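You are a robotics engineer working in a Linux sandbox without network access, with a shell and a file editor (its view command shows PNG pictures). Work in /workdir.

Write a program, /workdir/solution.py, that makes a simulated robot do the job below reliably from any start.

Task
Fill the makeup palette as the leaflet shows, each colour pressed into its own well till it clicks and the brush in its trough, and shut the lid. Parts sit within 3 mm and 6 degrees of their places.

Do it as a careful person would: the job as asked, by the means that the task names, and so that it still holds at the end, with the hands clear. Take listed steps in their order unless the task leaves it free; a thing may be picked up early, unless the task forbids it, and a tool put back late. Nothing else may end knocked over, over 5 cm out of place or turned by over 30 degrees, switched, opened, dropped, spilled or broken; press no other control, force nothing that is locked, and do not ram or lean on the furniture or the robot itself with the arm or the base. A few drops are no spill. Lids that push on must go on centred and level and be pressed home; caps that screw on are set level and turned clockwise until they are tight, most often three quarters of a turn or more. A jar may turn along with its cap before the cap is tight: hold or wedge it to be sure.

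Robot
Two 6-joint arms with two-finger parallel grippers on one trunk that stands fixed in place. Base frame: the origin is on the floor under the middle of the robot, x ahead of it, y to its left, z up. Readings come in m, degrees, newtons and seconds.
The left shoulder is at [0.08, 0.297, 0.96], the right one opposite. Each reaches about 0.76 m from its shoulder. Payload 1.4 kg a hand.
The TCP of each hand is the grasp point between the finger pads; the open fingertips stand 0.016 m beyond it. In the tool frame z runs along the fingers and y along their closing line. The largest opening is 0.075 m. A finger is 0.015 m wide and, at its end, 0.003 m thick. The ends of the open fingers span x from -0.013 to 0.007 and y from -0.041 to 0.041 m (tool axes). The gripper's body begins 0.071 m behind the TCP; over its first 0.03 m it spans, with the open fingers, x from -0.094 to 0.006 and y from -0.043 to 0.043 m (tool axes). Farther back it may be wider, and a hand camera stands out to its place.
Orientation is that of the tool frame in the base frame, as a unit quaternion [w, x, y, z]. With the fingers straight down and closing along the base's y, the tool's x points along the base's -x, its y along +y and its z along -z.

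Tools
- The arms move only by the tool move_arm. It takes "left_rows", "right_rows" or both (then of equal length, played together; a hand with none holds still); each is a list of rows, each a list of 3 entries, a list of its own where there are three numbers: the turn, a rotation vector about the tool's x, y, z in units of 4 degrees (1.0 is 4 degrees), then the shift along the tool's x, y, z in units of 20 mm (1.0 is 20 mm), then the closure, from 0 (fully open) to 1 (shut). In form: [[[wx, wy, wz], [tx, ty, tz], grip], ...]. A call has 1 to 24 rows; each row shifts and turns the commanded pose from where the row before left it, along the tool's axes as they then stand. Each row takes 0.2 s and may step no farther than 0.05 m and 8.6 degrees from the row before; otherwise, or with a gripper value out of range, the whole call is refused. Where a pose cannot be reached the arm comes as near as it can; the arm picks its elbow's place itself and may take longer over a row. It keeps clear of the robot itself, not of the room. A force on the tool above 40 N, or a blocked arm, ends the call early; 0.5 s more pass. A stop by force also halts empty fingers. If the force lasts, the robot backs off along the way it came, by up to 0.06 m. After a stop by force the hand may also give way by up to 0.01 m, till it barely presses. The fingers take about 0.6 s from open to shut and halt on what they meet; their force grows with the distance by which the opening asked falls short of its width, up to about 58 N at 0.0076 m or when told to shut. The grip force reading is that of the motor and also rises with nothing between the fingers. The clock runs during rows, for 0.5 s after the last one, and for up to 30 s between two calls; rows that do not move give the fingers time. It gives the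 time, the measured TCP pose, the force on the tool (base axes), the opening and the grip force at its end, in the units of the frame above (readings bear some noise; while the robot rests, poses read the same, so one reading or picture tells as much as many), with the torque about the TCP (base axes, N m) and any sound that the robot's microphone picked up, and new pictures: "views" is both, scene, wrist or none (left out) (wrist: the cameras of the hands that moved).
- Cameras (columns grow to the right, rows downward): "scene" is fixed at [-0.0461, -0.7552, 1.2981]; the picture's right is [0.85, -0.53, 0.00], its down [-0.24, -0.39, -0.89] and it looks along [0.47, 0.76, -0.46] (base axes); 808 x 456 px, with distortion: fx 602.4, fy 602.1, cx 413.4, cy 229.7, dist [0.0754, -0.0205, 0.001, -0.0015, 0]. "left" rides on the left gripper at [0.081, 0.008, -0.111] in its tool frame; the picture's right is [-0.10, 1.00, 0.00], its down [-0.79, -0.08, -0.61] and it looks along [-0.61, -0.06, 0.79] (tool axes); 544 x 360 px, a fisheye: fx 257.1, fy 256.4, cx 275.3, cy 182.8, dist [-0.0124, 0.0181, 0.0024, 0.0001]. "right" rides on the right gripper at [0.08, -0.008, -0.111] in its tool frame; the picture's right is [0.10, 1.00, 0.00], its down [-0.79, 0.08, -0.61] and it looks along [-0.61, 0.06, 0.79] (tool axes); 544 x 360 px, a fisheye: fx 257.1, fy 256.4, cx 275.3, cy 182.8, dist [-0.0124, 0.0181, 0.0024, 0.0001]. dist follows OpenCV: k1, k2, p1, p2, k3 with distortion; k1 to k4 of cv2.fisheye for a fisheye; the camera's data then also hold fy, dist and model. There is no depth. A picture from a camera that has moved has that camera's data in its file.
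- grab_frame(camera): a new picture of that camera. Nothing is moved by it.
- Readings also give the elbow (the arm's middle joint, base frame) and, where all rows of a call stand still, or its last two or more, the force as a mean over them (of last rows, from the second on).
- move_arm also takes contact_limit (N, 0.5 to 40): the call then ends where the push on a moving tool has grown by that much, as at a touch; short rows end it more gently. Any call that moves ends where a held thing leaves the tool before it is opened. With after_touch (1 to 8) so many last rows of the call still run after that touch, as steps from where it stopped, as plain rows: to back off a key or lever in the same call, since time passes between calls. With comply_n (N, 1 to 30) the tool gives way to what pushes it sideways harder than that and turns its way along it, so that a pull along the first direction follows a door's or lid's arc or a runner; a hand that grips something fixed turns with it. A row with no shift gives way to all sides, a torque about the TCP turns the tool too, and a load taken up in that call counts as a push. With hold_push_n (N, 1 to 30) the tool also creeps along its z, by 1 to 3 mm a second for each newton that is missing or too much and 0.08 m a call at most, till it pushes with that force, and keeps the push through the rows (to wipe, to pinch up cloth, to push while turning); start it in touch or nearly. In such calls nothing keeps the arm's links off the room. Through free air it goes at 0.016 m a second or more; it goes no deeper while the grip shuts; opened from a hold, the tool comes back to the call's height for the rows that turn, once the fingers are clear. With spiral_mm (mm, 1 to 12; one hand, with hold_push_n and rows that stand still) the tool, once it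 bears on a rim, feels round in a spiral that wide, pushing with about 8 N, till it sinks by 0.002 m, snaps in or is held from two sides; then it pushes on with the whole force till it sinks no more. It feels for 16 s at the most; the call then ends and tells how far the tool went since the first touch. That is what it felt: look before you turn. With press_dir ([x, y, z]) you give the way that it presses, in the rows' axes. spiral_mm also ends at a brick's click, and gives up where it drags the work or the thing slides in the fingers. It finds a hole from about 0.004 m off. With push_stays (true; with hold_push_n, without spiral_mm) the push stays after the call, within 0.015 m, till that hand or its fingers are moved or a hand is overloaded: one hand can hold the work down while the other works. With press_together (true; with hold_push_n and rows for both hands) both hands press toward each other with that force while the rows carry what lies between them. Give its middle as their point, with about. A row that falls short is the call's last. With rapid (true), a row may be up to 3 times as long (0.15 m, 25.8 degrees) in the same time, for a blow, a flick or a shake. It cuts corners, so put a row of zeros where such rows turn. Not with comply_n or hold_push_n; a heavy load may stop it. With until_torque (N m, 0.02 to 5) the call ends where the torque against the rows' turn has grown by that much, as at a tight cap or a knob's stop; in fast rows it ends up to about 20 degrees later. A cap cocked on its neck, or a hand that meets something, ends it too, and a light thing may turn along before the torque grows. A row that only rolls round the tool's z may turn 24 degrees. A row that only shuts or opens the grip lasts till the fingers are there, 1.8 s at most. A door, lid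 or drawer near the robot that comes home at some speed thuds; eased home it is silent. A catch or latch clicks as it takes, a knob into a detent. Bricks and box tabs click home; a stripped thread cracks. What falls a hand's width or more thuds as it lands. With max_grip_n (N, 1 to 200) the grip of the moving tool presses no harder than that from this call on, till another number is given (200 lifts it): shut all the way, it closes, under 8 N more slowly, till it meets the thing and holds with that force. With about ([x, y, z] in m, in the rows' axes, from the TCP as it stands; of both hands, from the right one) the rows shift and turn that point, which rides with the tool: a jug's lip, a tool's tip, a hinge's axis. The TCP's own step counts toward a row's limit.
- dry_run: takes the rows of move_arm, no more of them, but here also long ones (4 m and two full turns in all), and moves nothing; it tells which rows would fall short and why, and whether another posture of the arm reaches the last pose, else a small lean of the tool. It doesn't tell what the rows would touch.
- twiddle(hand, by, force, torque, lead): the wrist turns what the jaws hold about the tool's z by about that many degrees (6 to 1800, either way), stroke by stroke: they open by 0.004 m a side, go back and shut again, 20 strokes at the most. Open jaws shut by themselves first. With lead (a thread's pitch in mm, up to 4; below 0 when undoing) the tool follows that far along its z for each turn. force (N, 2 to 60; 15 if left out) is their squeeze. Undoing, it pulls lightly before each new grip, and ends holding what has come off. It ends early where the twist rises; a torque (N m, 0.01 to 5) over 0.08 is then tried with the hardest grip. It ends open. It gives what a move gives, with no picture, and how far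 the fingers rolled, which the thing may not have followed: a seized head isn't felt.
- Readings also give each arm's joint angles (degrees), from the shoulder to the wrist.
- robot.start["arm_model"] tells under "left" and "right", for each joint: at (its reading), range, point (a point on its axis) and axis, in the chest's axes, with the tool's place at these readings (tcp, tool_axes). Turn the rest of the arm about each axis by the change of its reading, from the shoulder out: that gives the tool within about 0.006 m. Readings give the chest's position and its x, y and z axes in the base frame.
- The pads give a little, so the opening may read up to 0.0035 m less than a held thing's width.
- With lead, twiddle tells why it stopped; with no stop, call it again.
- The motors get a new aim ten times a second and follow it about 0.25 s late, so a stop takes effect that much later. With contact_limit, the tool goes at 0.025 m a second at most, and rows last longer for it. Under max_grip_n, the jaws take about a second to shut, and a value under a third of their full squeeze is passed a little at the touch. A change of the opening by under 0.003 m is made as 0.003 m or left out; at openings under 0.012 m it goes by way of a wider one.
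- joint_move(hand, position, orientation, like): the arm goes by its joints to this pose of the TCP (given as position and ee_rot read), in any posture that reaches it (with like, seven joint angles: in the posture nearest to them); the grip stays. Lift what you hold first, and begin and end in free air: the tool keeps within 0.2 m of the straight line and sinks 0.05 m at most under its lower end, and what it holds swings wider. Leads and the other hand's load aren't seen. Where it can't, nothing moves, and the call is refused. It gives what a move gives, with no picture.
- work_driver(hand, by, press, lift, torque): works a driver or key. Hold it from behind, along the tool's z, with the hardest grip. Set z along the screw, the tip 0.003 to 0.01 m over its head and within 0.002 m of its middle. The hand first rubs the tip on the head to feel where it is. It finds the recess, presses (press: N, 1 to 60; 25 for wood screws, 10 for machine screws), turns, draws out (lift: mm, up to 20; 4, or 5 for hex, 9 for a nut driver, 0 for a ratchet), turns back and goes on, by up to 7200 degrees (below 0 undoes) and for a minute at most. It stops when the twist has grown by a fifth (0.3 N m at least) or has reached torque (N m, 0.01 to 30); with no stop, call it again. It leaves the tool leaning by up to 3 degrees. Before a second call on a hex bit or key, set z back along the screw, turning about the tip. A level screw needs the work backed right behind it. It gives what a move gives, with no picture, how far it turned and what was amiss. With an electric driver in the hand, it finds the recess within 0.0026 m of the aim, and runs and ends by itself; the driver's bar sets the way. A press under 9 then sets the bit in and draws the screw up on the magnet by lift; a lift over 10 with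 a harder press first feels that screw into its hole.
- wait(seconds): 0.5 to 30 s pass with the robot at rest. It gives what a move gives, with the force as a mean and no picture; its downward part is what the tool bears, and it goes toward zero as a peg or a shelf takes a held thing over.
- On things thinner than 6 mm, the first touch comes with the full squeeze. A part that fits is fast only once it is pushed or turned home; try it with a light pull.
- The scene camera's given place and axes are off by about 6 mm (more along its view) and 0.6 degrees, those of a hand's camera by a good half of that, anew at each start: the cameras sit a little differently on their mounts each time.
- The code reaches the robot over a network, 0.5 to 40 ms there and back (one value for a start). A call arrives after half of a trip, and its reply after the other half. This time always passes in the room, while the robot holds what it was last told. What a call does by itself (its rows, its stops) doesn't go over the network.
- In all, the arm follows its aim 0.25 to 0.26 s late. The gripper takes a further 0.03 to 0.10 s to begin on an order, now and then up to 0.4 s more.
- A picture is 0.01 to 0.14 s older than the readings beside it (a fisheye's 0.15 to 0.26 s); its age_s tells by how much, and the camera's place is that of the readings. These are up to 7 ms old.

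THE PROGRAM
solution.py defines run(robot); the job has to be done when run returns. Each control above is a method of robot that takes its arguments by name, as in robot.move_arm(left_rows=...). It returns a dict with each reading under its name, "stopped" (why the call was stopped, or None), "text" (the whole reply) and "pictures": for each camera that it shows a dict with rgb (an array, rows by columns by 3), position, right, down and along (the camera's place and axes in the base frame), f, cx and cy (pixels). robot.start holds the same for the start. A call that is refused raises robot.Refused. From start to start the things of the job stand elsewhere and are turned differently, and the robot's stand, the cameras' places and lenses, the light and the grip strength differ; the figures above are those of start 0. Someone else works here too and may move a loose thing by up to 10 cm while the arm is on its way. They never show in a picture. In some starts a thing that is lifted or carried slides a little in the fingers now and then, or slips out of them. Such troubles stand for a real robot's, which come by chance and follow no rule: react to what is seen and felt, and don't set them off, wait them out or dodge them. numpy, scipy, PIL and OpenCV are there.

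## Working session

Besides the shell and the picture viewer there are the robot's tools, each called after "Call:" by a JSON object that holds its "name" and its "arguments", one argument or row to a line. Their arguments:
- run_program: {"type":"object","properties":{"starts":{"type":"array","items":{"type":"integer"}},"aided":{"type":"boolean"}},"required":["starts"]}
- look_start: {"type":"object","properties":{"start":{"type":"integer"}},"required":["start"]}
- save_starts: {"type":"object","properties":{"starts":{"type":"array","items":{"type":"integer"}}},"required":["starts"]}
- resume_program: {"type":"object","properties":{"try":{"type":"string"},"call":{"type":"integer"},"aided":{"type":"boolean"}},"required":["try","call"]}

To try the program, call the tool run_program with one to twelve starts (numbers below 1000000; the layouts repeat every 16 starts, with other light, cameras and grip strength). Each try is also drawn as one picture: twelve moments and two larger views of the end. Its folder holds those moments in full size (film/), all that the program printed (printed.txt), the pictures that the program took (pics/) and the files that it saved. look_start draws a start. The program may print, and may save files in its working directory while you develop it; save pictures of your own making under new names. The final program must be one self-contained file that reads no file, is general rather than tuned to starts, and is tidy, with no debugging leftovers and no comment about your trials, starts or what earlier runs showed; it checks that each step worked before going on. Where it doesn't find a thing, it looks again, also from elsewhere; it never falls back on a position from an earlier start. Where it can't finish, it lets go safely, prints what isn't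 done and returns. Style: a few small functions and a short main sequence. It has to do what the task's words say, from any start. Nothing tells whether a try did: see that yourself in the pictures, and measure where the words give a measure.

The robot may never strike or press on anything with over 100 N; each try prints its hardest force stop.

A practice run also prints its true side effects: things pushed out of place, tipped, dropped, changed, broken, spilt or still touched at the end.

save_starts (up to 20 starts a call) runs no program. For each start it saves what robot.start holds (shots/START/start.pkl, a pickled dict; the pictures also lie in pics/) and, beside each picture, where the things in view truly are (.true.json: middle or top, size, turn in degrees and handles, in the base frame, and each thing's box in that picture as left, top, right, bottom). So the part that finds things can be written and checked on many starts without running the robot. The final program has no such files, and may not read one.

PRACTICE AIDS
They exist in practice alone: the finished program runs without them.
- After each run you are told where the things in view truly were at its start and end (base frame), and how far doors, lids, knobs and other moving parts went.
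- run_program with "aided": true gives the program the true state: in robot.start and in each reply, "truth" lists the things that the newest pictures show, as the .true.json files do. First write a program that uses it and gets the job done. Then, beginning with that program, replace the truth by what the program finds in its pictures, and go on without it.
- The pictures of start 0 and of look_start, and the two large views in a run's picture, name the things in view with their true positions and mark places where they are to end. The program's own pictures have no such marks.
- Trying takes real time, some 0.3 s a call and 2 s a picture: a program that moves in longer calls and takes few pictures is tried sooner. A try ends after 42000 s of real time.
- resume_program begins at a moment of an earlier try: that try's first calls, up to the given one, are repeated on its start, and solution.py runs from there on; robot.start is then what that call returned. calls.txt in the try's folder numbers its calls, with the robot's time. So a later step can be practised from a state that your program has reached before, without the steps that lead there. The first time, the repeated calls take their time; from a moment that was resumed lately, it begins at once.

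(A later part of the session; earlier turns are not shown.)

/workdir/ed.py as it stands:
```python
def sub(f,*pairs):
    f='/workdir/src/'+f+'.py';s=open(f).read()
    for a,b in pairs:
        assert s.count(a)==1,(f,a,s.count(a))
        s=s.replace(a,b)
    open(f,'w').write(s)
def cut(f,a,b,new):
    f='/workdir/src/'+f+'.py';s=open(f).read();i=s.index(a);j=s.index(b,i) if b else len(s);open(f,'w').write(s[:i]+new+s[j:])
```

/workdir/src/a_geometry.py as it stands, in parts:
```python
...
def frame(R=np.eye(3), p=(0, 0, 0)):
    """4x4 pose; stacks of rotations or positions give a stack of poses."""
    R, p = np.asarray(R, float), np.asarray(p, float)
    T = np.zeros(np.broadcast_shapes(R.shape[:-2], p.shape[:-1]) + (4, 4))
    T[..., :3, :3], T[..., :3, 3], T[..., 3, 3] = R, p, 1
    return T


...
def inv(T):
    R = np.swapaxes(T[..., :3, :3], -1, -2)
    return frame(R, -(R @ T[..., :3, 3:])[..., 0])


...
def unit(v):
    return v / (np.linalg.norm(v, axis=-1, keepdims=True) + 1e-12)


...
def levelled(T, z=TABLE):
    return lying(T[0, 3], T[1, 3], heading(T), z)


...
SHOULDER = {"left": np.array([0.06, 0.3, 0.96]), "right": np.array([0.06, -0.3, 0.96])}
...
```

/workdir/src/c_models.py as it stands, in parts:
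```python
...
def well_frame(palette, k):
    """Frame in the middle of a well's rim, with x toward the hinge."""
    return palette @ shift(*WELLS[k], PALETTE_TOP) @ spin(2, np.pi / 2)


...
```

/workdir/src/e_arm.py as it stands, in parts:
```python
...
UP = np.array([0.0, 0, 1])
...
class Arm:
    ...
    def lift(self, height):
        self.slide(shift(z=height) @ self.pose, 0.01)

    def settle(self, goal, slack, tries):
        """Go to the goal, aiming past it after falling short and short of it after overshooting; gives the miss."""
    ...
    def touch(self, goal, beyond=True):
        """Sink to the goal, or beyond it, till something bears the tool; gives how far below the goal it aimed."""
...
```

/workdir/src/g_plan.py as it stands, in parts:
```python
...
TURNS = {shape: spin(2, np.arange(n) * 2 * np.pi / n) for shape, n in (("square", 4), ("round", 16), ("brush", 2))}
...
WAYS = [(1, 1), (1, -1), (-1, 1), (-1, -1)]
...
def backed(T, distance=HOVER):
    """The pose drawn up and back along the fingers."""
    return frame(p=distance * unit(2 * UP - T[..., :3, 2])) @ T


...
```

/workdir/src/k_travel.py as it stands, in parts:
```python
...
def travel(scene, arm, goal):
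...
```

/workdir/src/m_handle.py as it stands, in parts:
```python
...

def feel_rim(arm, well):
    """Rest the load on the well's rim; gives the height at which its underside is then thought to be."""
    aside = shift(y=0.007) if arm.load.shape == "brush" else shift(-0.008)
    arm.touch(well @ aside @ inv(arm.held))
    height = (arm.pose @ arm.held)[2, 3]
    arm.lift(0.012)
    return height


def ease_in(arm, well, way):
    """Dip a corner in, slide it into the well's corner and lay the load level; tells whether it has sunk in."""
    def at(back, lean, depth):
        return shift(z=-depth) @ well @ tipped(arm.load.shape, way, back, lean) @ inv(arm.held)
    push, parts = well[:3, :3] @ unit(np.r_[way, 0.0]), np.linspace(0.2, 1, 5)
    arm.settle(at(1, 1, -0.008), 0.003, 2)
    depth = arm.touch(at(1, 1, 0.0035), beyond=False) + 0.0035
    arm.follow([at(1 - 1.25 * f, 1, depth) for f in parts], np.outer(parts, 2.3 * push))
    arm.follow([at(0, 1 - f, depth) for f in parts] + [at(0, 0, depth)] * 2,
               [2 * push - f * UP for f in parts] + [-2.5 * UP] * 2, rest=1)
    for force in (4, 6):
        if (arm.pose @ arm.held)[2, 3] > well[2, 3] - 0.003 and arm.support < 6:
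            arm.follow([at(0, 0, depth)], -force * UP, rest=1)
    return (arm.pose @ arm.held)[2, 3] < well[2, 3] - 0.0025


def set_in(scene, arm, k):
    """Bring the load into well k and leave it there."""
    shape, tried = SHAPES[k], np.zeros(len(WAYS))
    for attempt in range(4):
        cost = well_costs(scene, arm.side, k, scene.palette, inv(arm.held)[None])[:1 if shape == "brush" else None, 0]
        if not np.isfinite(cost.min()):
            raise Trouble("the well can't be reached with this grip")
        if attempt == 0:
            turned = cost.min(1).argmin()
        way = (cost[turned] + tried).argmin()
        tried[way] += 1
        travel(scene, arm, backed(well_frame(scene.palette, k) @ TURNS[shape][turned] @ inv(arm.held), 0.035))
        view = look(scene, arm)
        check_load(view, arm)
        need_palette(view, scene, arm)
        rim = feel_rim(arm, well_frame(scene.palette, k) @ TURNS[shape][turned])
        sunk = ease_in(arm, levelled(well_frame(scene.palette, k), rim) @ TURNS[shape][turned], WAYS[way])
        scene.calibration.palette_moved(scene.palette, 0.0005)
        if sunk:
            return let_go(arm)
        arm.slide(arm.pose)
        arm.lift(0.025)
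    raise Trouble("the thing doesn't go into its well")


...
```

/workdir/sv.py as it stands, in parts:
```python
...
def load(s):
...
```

```bash
cd /workdir; cat src/i_leaflet.py src/j_things.py
```

```text
# ---------------------------------------------------------------- reading the leaflet

# The palettes printed on it, each as middle and two half sides; the last is the view from above.
PRINTS = np.array([[(x, y), (0.0376, -0.0044), (0.0034, 0.0204)] for x, y in
                   ((-0.1526, 0.023), (-0.0524, 0.023), (0.0478, 0.023), (0.148, 0.023), (-0.1546, -0.1104))] +
                  [[(x, -0.076), (0.042, -0.0052), (0.004, 0.0236)] for x in (-0.0506, 0.0494)] +
                  [[(0.15, -0.082), (0.0454, 0), (0, 0.0272)]])


def printed(points):
    """Points given in half sides of a palette, on each of the printed ones."""
    P = np.insert(np.asarray(points, float), 0, 1, axis=-1) @ PRINTS
    return np.insert(P, 2, 0, axis=-1)


PRINT_EDGES = np.array([np.vstack([edge(a, b, np.cross(b - a, UP), 8) for a, b in zip(P, np.roll(P, -1, 0))])
                        for P in printed([(-1, -1), (1, -1), (1, 1), (-1, 1)])])
PRINTED_PANS = np.concatenate([printed(np.divide(WELLS[:12], PALETTE_HALF) * (1, 0.95) + (0, 0.045))[:-1],
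                               printed(np.divide(WELLS[:12], PALETTE_HALF))[-1:]])
LEGIBLE = {4: 0.6, 6: 0.85, 7: 1}  # how clearly these printed palettes show all the colours


def print_contrast(view, poses):
    """How much darker than the paper around them the printed palettes are, for each pose of the leaflet."""
    points = printed([(-0.6, 0), (0, 0), (0.6, 0), (-1.25, 0), (1.25, 0), (-0.5, -1.55), (0.5, -1.55), (0, 1.7)])
    uv = view.project(apply(poses, points.reshape(-1, 3))).reshape(len(poses), len(PRINTS), -1, 2)
    grey = sample(cv2.GaussianBlur(view.grey, (0, 0), 2), uv)
    contrast = 1 - grey[..., :3].max(-1) / (np.sort(grey[..., 3:])[..., :2].mean(-1) + 5)
    return (contrast.clip(-0.1, 0.3) * within(view.open, uv).all(-1)).sum(1)


def fit_leaflet(view, start, prints, spread, reaches):
    return Fit(view, view.grey, view.open, lambda eye, reach: prints.reshape(-1, 9), start, spread, reaches)


def locate_leaflet(views):
    poses = np.array([standing(x, y, rad(yaw)) for x in np.arange(0.4, 0.8, 0.016)
                      for y in np.arange(-0.4, 0.45, 0.02) for yaw in range(-114, -65, 8)])
    start = poses[sum(print_contrast(view, poses) for view in views).argmax()]
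    fits = [fit_leaflet(view, start, PRINT_EDGES, [0.015] * 3 + [0.02, 0.06, 0.04], (12, 8, 5, 3, 2)) for view in views]
    fits = [fit for fit in fits if fit.quality > 0.6 and fit.matched.sum() > 50]
    if fits:
        places = [(*apply(fit.pose, LEAFLET_FOOT).mean(0)[:2], heading(fit.pose)) for fit in fits]
        return standing(*np.median(places, 0))


def read_leaflet(view, scene):
    """Clarity, and the pans' colours against their mean and spread, for each print that the view shows past the lid."""
    mask = view.clear_of([lid_box(scene.palette, scene.lid)])
    whole = fit_leaflet(view, scene.leaflet, PRINT_EDGES, [0.01] * 3 + [0.02, 0.04, 0.03], (12, 8, 5, 3))
    for n, legible in LEGIBLE.items():
        fit = fit_leaflet(view, whole.pose, PRINT_EDGES[n], [0.002] * 3 + [0.005] * 3, (3, 2))
        uv = view.project(apply(fit.pose, PRINTED_PANS[n][:, None] + circle(0.0016, 0, 6)[:, :3]))
        rim = view.project(apply(fit.pose, PRINT_EDGES[n][:, :3]))
        if fit.matched.sum() >= 22 and within(mask, uv).all() and within(mask, rim).mean() > 0.8:
            colours, size = sample(view.rgb, uv).mean(1), np.linalg.norm(uv[:, :3] - uv[:, 3:], axis=-1).min()
            yield legible * size, (colours - colours.mean(0)) / colours.std(0)


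# ---------------------------------------------------------------- finding the pans and the brush

YAWS = {"square": rad(np.arange(0, 90, 10)), "round": np.zeros(1), "brush": rad(np.arange(0, 360, 4))}
LEVEL, RESTING = [0.005, 0.005, 0.0015, 0.015, 0.015, 0.15], [0.004, 0.004, 0.0002, 0.004, 0.004, 0.1]
GRIPPED = [0.0015, 0.0005, 0.001, 0.01, 0.015, 0.01]
HAZE = 0.28  # how far the lid's pane draws a colour toward the table's


def table_mask(view, scene):
    palette = box(scene.palette, (-0.122, -0.074, 0), (0.122, 0.078, PALETTE_TOP))
    return view.clear_of([palette, leaflet_box(scene.leaflet), ROBOT_BASE[0], *scene.seated_boxes(),
                          *lid_bars(scene.palette, scene.lid)])


def behind_lid(scene, eye, points):
    return blocked(eye, points - eye, [lid_box(scene.palette, scene.lid)], 1)


def colours_at(view, mask, points):
    """Colours of those of the points that the view shows; unknown if it shows too few."""
    uv = view.project(points)
    seen = within(mask, uv)
    return sample(view.rgb, uv[seen]) + 3 if seen.mean() > 0.25 else np.full((1, 3), np.nan)


def hue(colour):
    return np.log(colour) - np.log(colour).mean()


def table_hue(views, scene):
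    """Hue of the table around the palette, as one camera shows it."""
    points = apply(scene.palette, np.vstack([circle(radius, 0, 60)[:, :3] for radius in (0.13, 0.15, 0.17)]))
    colours = np.vstack([colours_at(view, table_mask(view, scene), points) for view in views])
    return hue(np.nanmedian(colours, 0))


def contrast_between(a, b):
    """Difference of two colours, in which a change of hue counts more than shade does."""
    d = np.log((a + 10) / (b + 10))
    return np.linalg.norm(d - 0.6 * d.mean(-1, keepdims=True), axis=-1)


def peaks(top, score, least, count):
    score = cv2.GaussianBlur(score.astype(np.float32), (0, 0), 0.8) * top.valid
    found = (score > least) & (score == cv2.dilate(score, np.ones((13, 13))))
    return top.points[found][np.argsort(-score[found])][:count]


def blobs(view, mask, *area):
    """Where pans may lie, ringed by edges and calm within; and where the brush's small dark tip may be."""
    top = Map(view, TABLE + 0.011, 0.002, mask, *area)
    top.valid &= np.linalg.norm(top.points - view.eye, axis=-1) < 0.68
    log = np.log(top.rgb + 10)
    light, slopes, ring = log.mean(2), np.gradient(log, axis=(0, 1)), 0
    for way in circle(1 / top.step, 0, 8)[:4, :2]:
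        step = np.linalg.norm(np.tensordot(unit(way), slopes, 1), axis=-1).clip(0, 0.25) ** 0.5 * top.valid
        for side in (way, -way):
            calm, *rim = (np.roll(step, np.round(radius * side).astype(int), (0, 1))
                          for radius in (0.006, 0.013, 0.015, 0.017, 0.019))
            ring += (np.max(rim, 0) - calm) / 8
    wide, narrow = (cv2.GaussianBlur(light, (0, 0), width / top.step) for width in (0.012, 0.003))
    return peaks(top, ring, 0.04, 20), peaks(top, wide - narrow, 0.08, 30)


def pan_score(view, mask, shape, poses):
    """How well the picture's edges run along those of a pan, for poses that are turned alike."""
    eye = apply(inv(poses[0]), view.eye)
    edges = thing_edges(shape, eye)
    rise = np.where(facing(edges, eye), np.minimum(np.abs(edges[:, 2] - PAN_RIM / 2) / -0.008, 0), 0.7)
    across = 0.0014 * (edges[:, 6:] + np.outer(rise, UP))
    inner, outer = (view.project(apply(poses, edges[:, :3] + d)) for d in (-across, across))
    seen = within(mask, inner) & within(mask, outer)
    step = np.sqrt(np.minimum(contrast_between(sample(view.rgb, inner), sample(view.rgb, outer)), 0.5))
    return (step * seen).sum(1) / np.maximum(seen.sum(1), 0.7 * len(edges))


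def brush_score(view, mask, poses):
    """How well the picture shows a pale handle, a copper ferrule and a dark tip, for each pose."""
    def colours(points):
        uv = view.project(apply(poses, points))
        return np.where(within(mask, uv)[..., None], np.log(sample(view.rgb, uv) + 5), np.nan)
    across = [(0, HEIGHT)] + [(y, z) for y in (-0.0095, 0.0095) for z in (0, HEIGHT)]
    handle = colours([(x, y, z) for x in np.linspace(-0.047, 0.014, 5) for y, z in across]).reshape(-1, 5, 5, 3)
    light = handle.mean(-1)
    ridge = np.nan_to_num(light[..., 0] - np.maximum(light[..., 1:3].min(-1), light[..., 3:].min(-1)))
    ferrule, tip, *beside = np.swapaxes(colours([(0.028, 0, 0.009), (0.044, 0, 0.008), (0.044, 0.019, 0.004),
                                                 (0.044, -0.019, 0.004), (0.076, 0, 0.004)]), 0, 1)
    dark = np.fmin.reduce(np.mean(beside, -1)) - tip.mean(-1)
    red = (ferrule - np.fmax.reduce(handle[:, :, 0], 1)) @ [1, 0, -1]
    parts = np.nan_to_num([ridge.clip(-0.2, 0.3).mean(1) * 3, dark.clip(0, 0.8), red.clip(0, 0.4) * 1.5])
    return np.cbrt(parts.clip(0).prod(0))


def score_of(view, mask, shape, poses):
    return brush_score(view, mask, poses) if shape == "brush" else pan_score(view, mask, shape, poses)


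def scan(view, mask, shape, point):
    """Score and pose with which a thing fits a blob best. The brush's blob is its dark end."""
    steps = np.arange(-0.009, 0.01, 0.003)
    shifts = frame(p=[(point[0] + x, point[1] + y, TABLE) for x in steps for y in steps])
    poses = spin(2, YAWS[shape])[:, None] @ shift(-0.043 * (shape == "brush"))
    poses = (shifts @ poses).reshape(1 if shape == "brush" else len(poses), -1, 4, 4)
    scores = np.array([score_of(view, mask, shape, turned) for turned in poses])
    return scores.max(), poses.reshape(-1, 4, 4)[scores.argmax()]


def fit_thing(view, mask, shape, start, spread=LEVEL, reaches=(4, 3, 2)):
    return Fit(view, view.rgb, mask, lambda eye, reach: thing_edges(shape, eye), start, spread, reaches)


def refit(view, mask, shape, pose, spread, radius):
    """The best of the fits begun around a pose, or None if it is poor."""
    steps = np.arange(-radius, radius + 0.001, 0.004)
    fit = max((fit_thing(view, mask, shape, shift(x, y) @ pose, spread) for x in steps for y in steps),
              key=lambda fit: fit.merit * min(fit.seen.mean(), 0.6))
    return fit.pose if fit.quality > 0.6 and fit.seen.mean() > 0.3 else None


def sighting(view, scene, mask, shape, fit):
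    """A fitted thing with its colour against the table's; its weight tells how well it is seen to lie on the table."""
    top, ring = (colours_at(view, mask, apply(fit.pose, points[:, :3]))
                 for points in (circle(0.006, HEIGHT, 8), circle(HALF[shape][0] + 0.022, 0, 24)))
    table, haze = np.median(ring, 0), HAZE * behind_lid(scene, view.eye, fit.pose[:3, 3])
    odd = np.median(contrast_between(ring, table)) / 0.11, np.linalg.norm(hue(table) - scene.table_hue[view.side]) / 0.06
    thing = Thing(shape, levelled(fit.pose), 100 * (np.median(top, 0) / table - haze).clip(0.05) / (1 - haze))
    thing.range = np.linalg.norm(view.eye - fit.pose[:3, 3])
    thing.weight = (fit.quality - 0.55) * fit.seen.mean() ** 2 / max(thing.range, 0.3) ** 2 / 4 * (1 - max(odd) ** 4)
    return thing


def identify(view, scene, mask, point, shapes):
    """The thing at a blob, or None."""
    best, found = 0.2, None
    for shape in shapes:
        score, pose = scan(view, mask, shape, point)
        if score > 0.24:
            fit = fit_thing(view, mask, shape, pose)
            merit = fit.quality * (score if shape == "brush" else score_of(view, mask, shape, fit.pose[None])[0])
            if merit > best and fit.quality > 0.62 and fit.seen.mean() > 0.6:
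                thing = sighting(view, scene, mask, shape, fit)
                if thing.weight > 0 and np.isfinite(thing.colour).all():
                    best, found = merit, thing
    return found


def sightings(view, scene, *area):
    mask, found = table_mask(view, scene), []
    for points, shapes in zip(blobs(view, mask, *area), (("square", "round"), ("brush",))):
        for point in points:
            if all(np.linalg.norm(point - thing.pose[:3, 3]) > 0.028 for thing in found):
                found += filter(None, [identify(view, scene, mask, point, shapes)])
    return found


def merge(sighted):
    """One thing for each group of sightings at the same place, the surest first."""
    sighted, things = sorted(sighted, key=lambda thing: -thing.weight), []
    while sighted:
        group = [thing for thing in sighted if gap(thing.pose, sighted[0].pose) < 0.028]
        sighted = [thing for thing in sighted if thing not in group]
        votes = {shape: sum(thing.weight ** 2 for thing in group if thing.shape == shape) for shape in HALF}
        shape = max(votes, key=votes.get)
        group = [thing for thing in group if (thing.shape == "brush") == (shape == "brush")]
        weights = [thing.weight for thing in group]
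        yaw = next(heading(thing.pose) for thing in group if thing.shape == shape)
        x, y = np.average([thing.pose[:2, 3] for thing in group], 0, weights)
        things.append(Thing(shape, lying(x, y, yaw), np.median([thing.colour for thing in group], 0)))
        things[-1].weight = sum(weights)
    return sorted(things, key=lambda thing: -thing.weight)


def assign(things, printed_colours):
    """The things in the order of their wells, or None if some are missing."""
    pans, brushes = ([thing for thing in things if (thing.shape == "brush") == brush] for brush in (False, True))
    if len(pans) < 12 or not brushes:
        return None
    seen = np.array([thing.colour for thing in pans])
    doubt = [[0.3 * (thing.shape != shape) + 0.1 / thing.weight for thing in pans] for shape in SHAPES[:12]]
    chosen = np.arange(12)
    for _ in range(4):
        wanted = np.maximum(printed_colours * seen[chosen].std(0) + seen[chosen].mean(0), 5)
        miss = contrast_between(wanted[:, None], seen)
        wells, chosen = linear_sum_assignment(miss + doubt)
    if miss[wells, chosen].max() < 0.4:
        return [Thing(shape, pans[i].pose, pans[i].colour) for shape, i in zip(SHAPES, chosen)] + brushes[:1]


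def notice(view, scene, *area):
    """Move the loose things to where the view shows them; gives those that it shows."""
    things, seen = scene.loose(), sightings(view, scene, *area)
    cost = np.ones((len(things), len(seen)))
    for (i, thing), (j, other) in itertools.product(enumerate(things), enumerate(seen)):
        way = gap(thing.pose, other.pose)
        if (thing.shape == "brush") == (other.shape == "brush") and (way < 0.03 or thing.lost or way < 0.13):
            cost[i, j] = contrast_between(thing.colour, other.colour) + 0.15 * (thing.shape != other.shape) + \
                (way > 0.03) * (0.1 + 0.04 / other.weight)
    pairs = [(things[i], seen[j]) for i, j in zip(*linear_sum_assignment(cost.clip(0, 0.45))) if cost[i, j] < 0.4]
    for thing, other in pairs:
        if other.shape == thing.shape and (other.range < 0.35 or thing.lost or gap(thing.pose, other.pose) > 0.03):
            thing.move_to(other.pose)
    return [thing for thing, other in pairs if other.shape == thing.shape]


def around(pose, radius):
    return pose[:2, 3] - radius, pose[:2, 3] + radius


def notice_on_palette(view, scene, thing):
    """Move a fallen thing to where the view shows a patch of its colour on the palette; tells whether there is one."""
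    mask = view.clear_of(lid_bars(scene.palette, scene.lid))
    top = Map(view, TABLE + 0.02, 0.002, mask, *around(scene.palette, 0.18))
    outside = (np.abs(apply(inv(scene.palette), top.points)[..., :2]) - PALETTE_HALF).max(-1)
    table, palette, found = top.valid & (outside > 0.02), top.valid & (outside < 0.002), []
    if not (table.any() and palette.any()):
        return False
    tone = 100 * top.rgb / np.median(top.rgb[table], 0)
    rivals = [np.median(tone[palette], 0)] + [other.colour for other in scene.things if other.seated]
    own, *others = (contrast_between(tone, colour) for colour in [thing.colour] + rivals)
    lead = (np.min(others, 0) - own) / (contrast_between(np.array(rivals), thing.colour).min() + 0.01)
    alike, way = lead.clip(0, 1) * (own < 0.6) * palette, np.linalg.norm(top.points - thing.fallen, axis=-1)
    for yaw in YAWS[thing.shape]:
        x, y = top.local(0.06, yaw)
        beyond = np.maximum(np.abs(x) - min(HALF[thing.shape][0], HANDLE / 2), np.abs(y) - HALF[thing.shape][1])
        score = correlate(alike, ((beyond < 0) - 0.6 * ((beyond > 0.005) & (beyond < 0.011))) / (beyond < 0).sum())
        score -= 2 * way
        found.append((score.max(), *top.points.reshape(-1, 3)[score.argmax(), :2], yaw))
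    score, *place = max(found)
    if score > 0.3:
        thing.pose, thing.lost = lying(*place, TABLE + PALETTE_TOP), False
    return score > 0.3


def lies_in_well(view, scene, k):
    def top_edges(eye, reach):
        edges = thing_edges(SHAPES[k], eye)
        return edges[edges[:, 2] > 0.01]
    place = scene.palette @ seat(k)
    fit = Fit(view, view.rgb, view.clear_of(lid_bars(scene.palette, scene.lid)), top_edges, place, LEVEL, (4, 3, 2))
    return fit.quality > 0.75 and (np.abs(between(place, fit.pose)[[0, 1, 5]]) < (0.006, 0.0035, 0.07)).all()


def check_load(view, arm):
    """Learn from the view how the load sits between the fingers, where it may have slid; tells whether it did."""
    def fit_at(x, z):
        fit = fit_thing(view, view.open, arm.load.shape, view.tool @ arm.held @ shift(x, 0, z), GRIPPED)
        return fit, np.hypot(x, 1.5 * z)
    fits = [fit_at(x, z) for x in np.arange(-0.008, 0.009, 0.004) for z in (-0.003, 0, 0.003)]
    fit, way = max(fits, key=lambda pair: pair[0].merit * (1 - 28 * pair[1]))
    good = fit.quality > 0.7 + 15 * way
    if good:
        arm.held = inv(view.tool) @ fit.pose
    return good
```

```bash
cd /workdir; cat src/k_travel.py; cat lint.py; cat build.sh
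```

```text
# ---------------------------------------------------------------- getting about

def headroom(scene, arm, q):
    """Angle left to the joints' ends, and distance of arm and load from all else, in each posture."""
    poses, boxes = forward(arm.side, q), scene.obstacles(arm.side, scene.palette) + [TABLE_TOP]
    room, free = margins(scene, arm.side, poses, arm.opening, boxes)
    if arm.load:
        S = thing_spheres(arm.load.shape)
        free = np.minimum(free, clearance(apply(poses @ arm.held, S[:, :3]), S[:, 3], boxes) + 0.005)
    return room, free


def leg_costs(scene, arm, starts, ends, least):
    """Cost of moving the joints straight from each start to its end, coming no nearer to anything than least."""
    counts = (np.abs(ends - starts) @ [0.5, 0.45, 0.35, 0.25, 0.25, 0.12] / 0.02).astype(int) + 1
    leg = np.repeat(np.arange(len(counts)), counts)
    part = np.concatenate([(np.arange(n) + 0.5) / n for n in counts])[:, None]
    room, free = headroom(scene, arm, starts[leg] * (1 - part) + ends[leg] * part)
    costs = 1 + 8 * np.clip(1 - free / 0.03, 0, 1.5) ** 2 + (room < rad(7)) + BARRED * (free < least)
    return np.bincount(leg, costs), counts


BARRED = 1000


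def route(scene, arm, goal):
    """Joint angles of the stations on a clear way to the goal."""
    ends = inverse(arm.side, np.array([arm.pose, goal]))
    least = min(0.006, headroom(scene, arm, ends)[1].min() - 0.002)
    cost, length = leg_costs(scene, arm, ends[:1], ends[1:], least)
    if cost < length + 5:
        return ends
    stations = [PARKED[arm.side]]
    for T in (arm.pose, goal):
        inward = unit((SHOULDER[arm.side] - T[:3, 3]) * [1, 1, 0])
        stations += [frame(p=h * (UP + k * inward)) @ T for h in (0.025, 0.06, 0.12, 0.18) for k in (0, 0.7)]
        stations += [backed(T, 0.04), T @ shift(z=-0.06)]
    stations = inverse(arm.side, np.array(stations))
    for count in (14, 60):
        more = np.vstack([stations, ends.mean(0) + scene.rng.normal(0, 0.3, (count, 6)) * [1, 1, 1, 1, 0.3, 1]])
        nodes = np.vstack([ends, more[headroom(scene, arm, more)[1] > max(least, 0)]])
        a, b = np.triu_indices(len(nodes), 1)
        costs = np.zeros((len(nodes),) * 2)
        costs[a, b] = leg_costs(scene, arm, nodes[a], nodes[b], least)[0] + 3
        total, previous = dijkstra(costs, directed=False, indices=1, return_predecessors=True)
        if total[0] < BARRED:
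            way = [0]
            while way[-1] != 1:
                way.append(previous[way[-1]])
            return nodes[way]
    raise Trouble("no clear way")


def travel(scene, arm, goal):
    stations, poses = route(scene, arm, goal), []
    for a, b in zip(stations, stations[1:]):
        d = between(*forward(arm.side, np.array([a, b])))
        count = int(max(np.linalg.norm(d[:3]) / 0.03, np.linalg.norm(d[3:]) / rad(7), np.abs(b - a).max() / rad(7))) + 1
        poses += list(forward(arm.side, a + np.r_[np.arange(1, count + 1) - 0.3, count][:, None] / count * (b - a)))
    arm.follow(poses)


def park(scene, arm):
    if np.linalg.norm(between(arm.pose, PARKED[arm.side]) * [1, 1, 1, 0.1, 0.1, 0.1]) > 0.03:
        travel(scene, arm, PARKED[arm.side])


def take_arm(scene, side):
    """The arm of this side, with the other one out of its way."""
    park(scene, scene.arms[SIDES[side == "left"]])
    return scene.arms[side]


# ---------------------------------------------------------------- looking about

SURVEY = ((0.25, 0.27, 0, -6), (0.44, 0.27, 0, 12), (0.44, 0.25, -50, 15), (0.42, 0.08, -25, 12), (0.26, 0.06, -20, -3))


def look(scene, arm):
    view = arm.look()
    if arm.opening > 0.02:
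        see_fingers(view, scene.calibration)
    return view


def tour(scene):
    """Views of the whole table from high above it."""
    views = []
    for side, mirror in zip(SIDES, (1, -1)):
        arm = take_arm(scene, side)
        arm.grip(MAX_OPENING)
        for x, y, yaw, tilt in SURVEY:
            x, y = (x, y) + scene.rng.uniform(-0.01, 0.01, 2)
            travel(scene, arm, shift(x, mirror * y, 0.98) @ pointing(rad(mirror * yaw), rad(tilt)))
            views.append(look(scene, arm))
    return views


def look_at(scene, points, weights=1, nearest=0.27):
    """A view from a place, picked from many at random, that shows the points as well as may be."""
    best = (-np.inf,)
    screens = [*lid_bars(scene.palette, scene.lid), leaflet_box(scene.leaflet), palette_box(scene.palette), ROBOT_BASE[0]]
    for side, arm in scene.arms.items():
        places = points[scene.rng.integers(len(points), size=300)] * [1, 1, 0] + \
            scene.rng.uniform((-0.22, -0.15, 0.86), (0.08, 0.15, 1.0), (300, 3))
        toward = np.arctan2(*(places - SHOULDER[side]).T[1::-1])
        poses = frame(p=places) @ pointing(toward + scene.rng.uniform(-1.4, 1.4, 300), scene.rng.uniform(-0.3, 0.8, 300))
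        room = cv2.erode(np.pad(arm.outlook.open[1:-1, 1:-1], 1).astype(np.uint8), np.ones((21, 21))) > 0
        costs = strain(scene, side, poses, MAX_OPENING, scene.obstacles(side, scene.palette))
        for T, cost in zip(poses[costs < 0.3], costs[costs < 0.3]):
            eye = (T @ scene.calibration.mount(side))[:3, 3]
            shown = within(room, arm.outlook.project(apply(arm.outlook.tool @ inv(T), points)))
            shown = shown * ~blocked(eye, points - eye, screens, 0.93) * (1 - 0.6 * behind_lid(scene, eye, points))
            score = np.sum(weights * shown / np.maximum(np.linalg.norm(points - eye, axis=1), nearest))
            best = max(best, (score * (1 - cost) * scene.rng.uniform(0.9, 1), side, T), key=lambda plan: plan[0])
    if best[0] <= 0:
        raise Trouble("no place to look from")
    arm = take_arm(scene, best[1])
    arm.grip(MAX_OPENING)
    travel(scene, arm, best[2])
    view = look(scene, arm)
    check_palette(view, scene, arm)
    return view


def patch(pose, radius):
    """Points of the table around a pose."""
    return apply(levelled(pose), np.vstack([circle(r, HEIGHT, 8)[:, :3] for r in (radius / 2, radius)]))


def unseen(scene, views):
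    """Points of the table near the palette, weighted by how poorly the views have shown them."""
    points = patch(scene.palette, 0)[0] + [(x, y, 0) for x, y in itertools.product(np.arange(-0.39, 0.4, 0.025), repeat=2)]
    points = points[(points[:, 0] > 0.19) & (points[:, 0] < 0.76) & (np.abs(points[:, 1]) < 0.46)]
    rims = (points[:, None] + circle(0.016, 0, 4)[:, :3])
    shown = sum(within(table_mask(view, scene), view.project(rims)).all(1) / ((points - view.eye) ** 2).sum(1) *
                (1 - 0.6 * behind_lid(scene, view.eye, points)) for view in views)
    free = clearance(points[:, None], np.zeros(1), [palette_box(scene.palette), leaflet_box(scene.leaflet)]) > 0.015
    free &= apply(inv(scene.leaflet), points)[:, 2] > 0
    return points[free], np.exp(-shown[free] / 4)


def find_palette(scene):
    for _ in range(3):
        views = tour(scene)
        if locate_palette(views, scene.calibration, scene.empty):
            scene.palette_lost = False
            return views
    raise Trouble("palette not found")


def find_colours(scene, views):
    """The colour for each well, read from the leaflet."""
    for _ in range(5):
        scene.leaflet = locate_leaflet(views)
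        if scene.leaflet is None:
            views += tour(scene)
            continue
        best = sorted((one for view in views for one in read_leaflet(view, scene)), key=lambda one: -one[0])[:3]
        if len(best) == 3 and best[1][0] > 1.1:
            return np.median([colours for _, colours in best], 0)
        views.append(look_at(scene, apply(scene.leaflet @ shift(z=0.02), np.vstack(PRINTED_PANS[list(LEGIBLE)]))))
    raise Trouble("leaflet not read")


def find_things(scene, views, colours):
    """Look closer, and from other sides, till there is a thing for each well."""
    sighted = [thing for view in views for thing in sightings(view, scene)]
    for more in range(12):
        things = merge(sighted)
        found = assign([thing for thing in things if thing.weight > (0.8 if more < 6 else 0.3)], colours)
        if found:
            return found
        points, weights = unseen(scene, views)
        for thing in things:
            weights[np.linalg.norm(points - thing.pose[:3, 3], axis=1) < 0.03] += thing.weight * (thing.weight < 0.8) * 3
        views.append(look_at(scene, points[weights > 0.2], weights[weights > 0.2]))
        sighted += sightings(views[-1], scene)
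    raise Trouble("pans or brush not found")


def survey(scene):
    for arm in scene.arms.values():
        arm.slide(PARKED[arm.side], 0.04)
    views = find_palette(scene)
    colours = find_colours(scene, views)
    scene.table_hue = {side: table_hue([view for view in views if view.side == side], scene) for side in SIDES}
    scene.things = find_things(scene, views, colours)
    scene.map_ground()


def search(scene, pose):
    """Views around a place, then of the whole table, then of what these have not shown."""
    views = []
    for radius in (0.08, 0.12, 0.12, 0.2, 0.2):
        views.append(look_at(scene, patch(pose, radius)))
        yield views[-1]
    views += tour(scene)
    yield from views[5:]
    for _ in range(5):
        views.append(look_at(scene, *unseen(scene, views)))
        yield views[-1]


def find_again(scene, thing):
    for view in search(scene, thing.pose):
        if thing in notice(view, scene) or thing.fallen is not None and notice_on_palette(view, scene, thing):
            return
    raise Trouble("a thing is not to be found")


import ast,builtins,glob,sys,symtable
src=''.join(open(f).read() for f in sorted(glob.glob('/workdir/src/[a-y]_*.py')));T=ast.parse(src)
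F={};M={}
for n in T.body:
    if isinstance(n,ast.FunctionDef): F[n.name]=(n.args,0)
    if isinstance(n,ast.ClassDef):
        for m in n.body:
            if isinstance(m,ast.FunctionDef):
                if m.name=='__init__': F[n.name]=(m.args,1)
                elif not m.decorator_list: M.setdefault(m.name,[]).append((m.args,1))
def ok(c,a,skip):
    if any(isinstance(x,ast.Starred) for x in c.args) or any(k.arg is None for k in c.keywords): return True
    names=[x.arg for x in a.args][skip:];need=names[:len(names)-len(a.defaults)];kw=[k.arg for k in c.keywords]
    return (len(c.args)<=len(names) or a.vararg) and all(n in kw for n in need[len(c.args):]) and (a.kwarg or all(k in names[len(c.args):] for k in kw))
for c in ast.walk(T):
    if isinstance(c,ast.Call):
        S=[F[c.func.id]] if isinstance(c.func,ast.Name) and c.func.id in F else M.get(c.func.attr) if isinstance(c.func,ast.Attribute) else None
        if S and not any(ok(c,*s) for s in S): print('CALL',c.lineno,ast.unparse(c)[:100])
top=symtable.symtable(src,'s','exec');G={s.get_name() for s in top.get_symbols() if s.is_assigned() or s.is_imported() or s.is_namespace()};used=set()
def walk(t):
    for s in t.get_symbols():
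        n=s.get_name()
        if s.is_referenced() and (s.is_global() or t is top):
            used.add(n)
            if n not in G and not hasattr(builtins,n): print('UNDEFINED',n,'in',t.get_name())
        if t is not top and t.get_type()=='function' and s.is_local() and n in F: print('SHADOW',n,'in',t.get_name())
    for c in t.get_children(): walk(c)
walk(top);print('unused:',G-used-{'run'})
A={n.attr for n in ast.walk(T) if isinstance(n,ast.Attribute) and isinstance(n.ctx,ast.Load)}
print('unused attrs:',({n.attr for n in ast.walk(T) if isinstance(n,ast.Attribute) and isinstance(n.ctx,ast.Store)}|set(M))-A)
print('long lines:',[i+1 for i,l in enumerate(src.split('\n')) if len(l)>124],'lines',src.count('\n'))
#!/bin/bash
# usage: build.sh [dev]   (dev adds the logging harness)
cd /workdir; cat src/[a-y]_*.py ${1:+src/z_dev.py} > solution.py; python3 -m py_compile solution.py
```

```bash
cd /workdir; cat > /tmp/e.py <<'E'
from ed import *
cut('m_handle','def feel_rim(','def ease_in(','''def feel_rim(arm, well):
    """Rest the load on the well's rim; gives the height at which its underside is then thought to be.

    A pan is held off sideways, since the arm may stray along its reach by enough to let it sink in."""
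    outward = unit((well[:3, 3] - SHOULDER[arm.side]) * [1, 1, 0])
    aside = 0.007 * well[:3, 1] if arm.load.shape == "brush" else 0.007 * np.cross(outward, UP) - 0.005 * outward
    arm.touch(frame(p=aside) @ well @ inv(arm.held))
    return (arm.pose @ arm.held)[2, 3]


''')
sub('m_handle',('''    arm.settle(at(1, 1, -0.008), 0.003, 2)
''','''    arm.lift(0.012)
    arm.settle(at(1, 1, -0.008), 0.003, 2)
'''),
('''    return (arm.pose @ arm.held)[2, 3] < well[2, 3] - 0.0025
''','''    return "snap" in arm.heard or (arm.pose @ arm.held)[2, 3] < well[2, 3] - 0.0025
'''),
('''        travel(scene, arm, backed(well_frame(scene.palette, k) @ TURNS[shape][turned] @ inv(arm.held), 0.035))
''','''        travel(scene, arm, backed(well_frame(scene.palette, k) @ TURNS[shape][turned] @ inv(arm.held), 0.035))
'''),
('''        rim = feel_rim(arm, well_frame(scene.palette, k) @ TURNS[shape][turned])
        sunk = ease_in(arm, levelled(well_frame(scene.palette, k), rim) @ TURNS[shape][turned], WAYS[way])
''','''        well = well_frame(scene.palette, k) @ TURNS[shape][turned]
        rim = feel_rim(arm, well)
        sunk = "snap" in arm.heard or ease_in(arm, levelled(well, rim), WAYS[way])
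'''))
E
python /tmp/e.py && python lint.py && ./build.sh dev
```

```text
unused: {'well_rim', 'hold'}
unused attrs: {'edges'}
long lines: [] lines 2123
```

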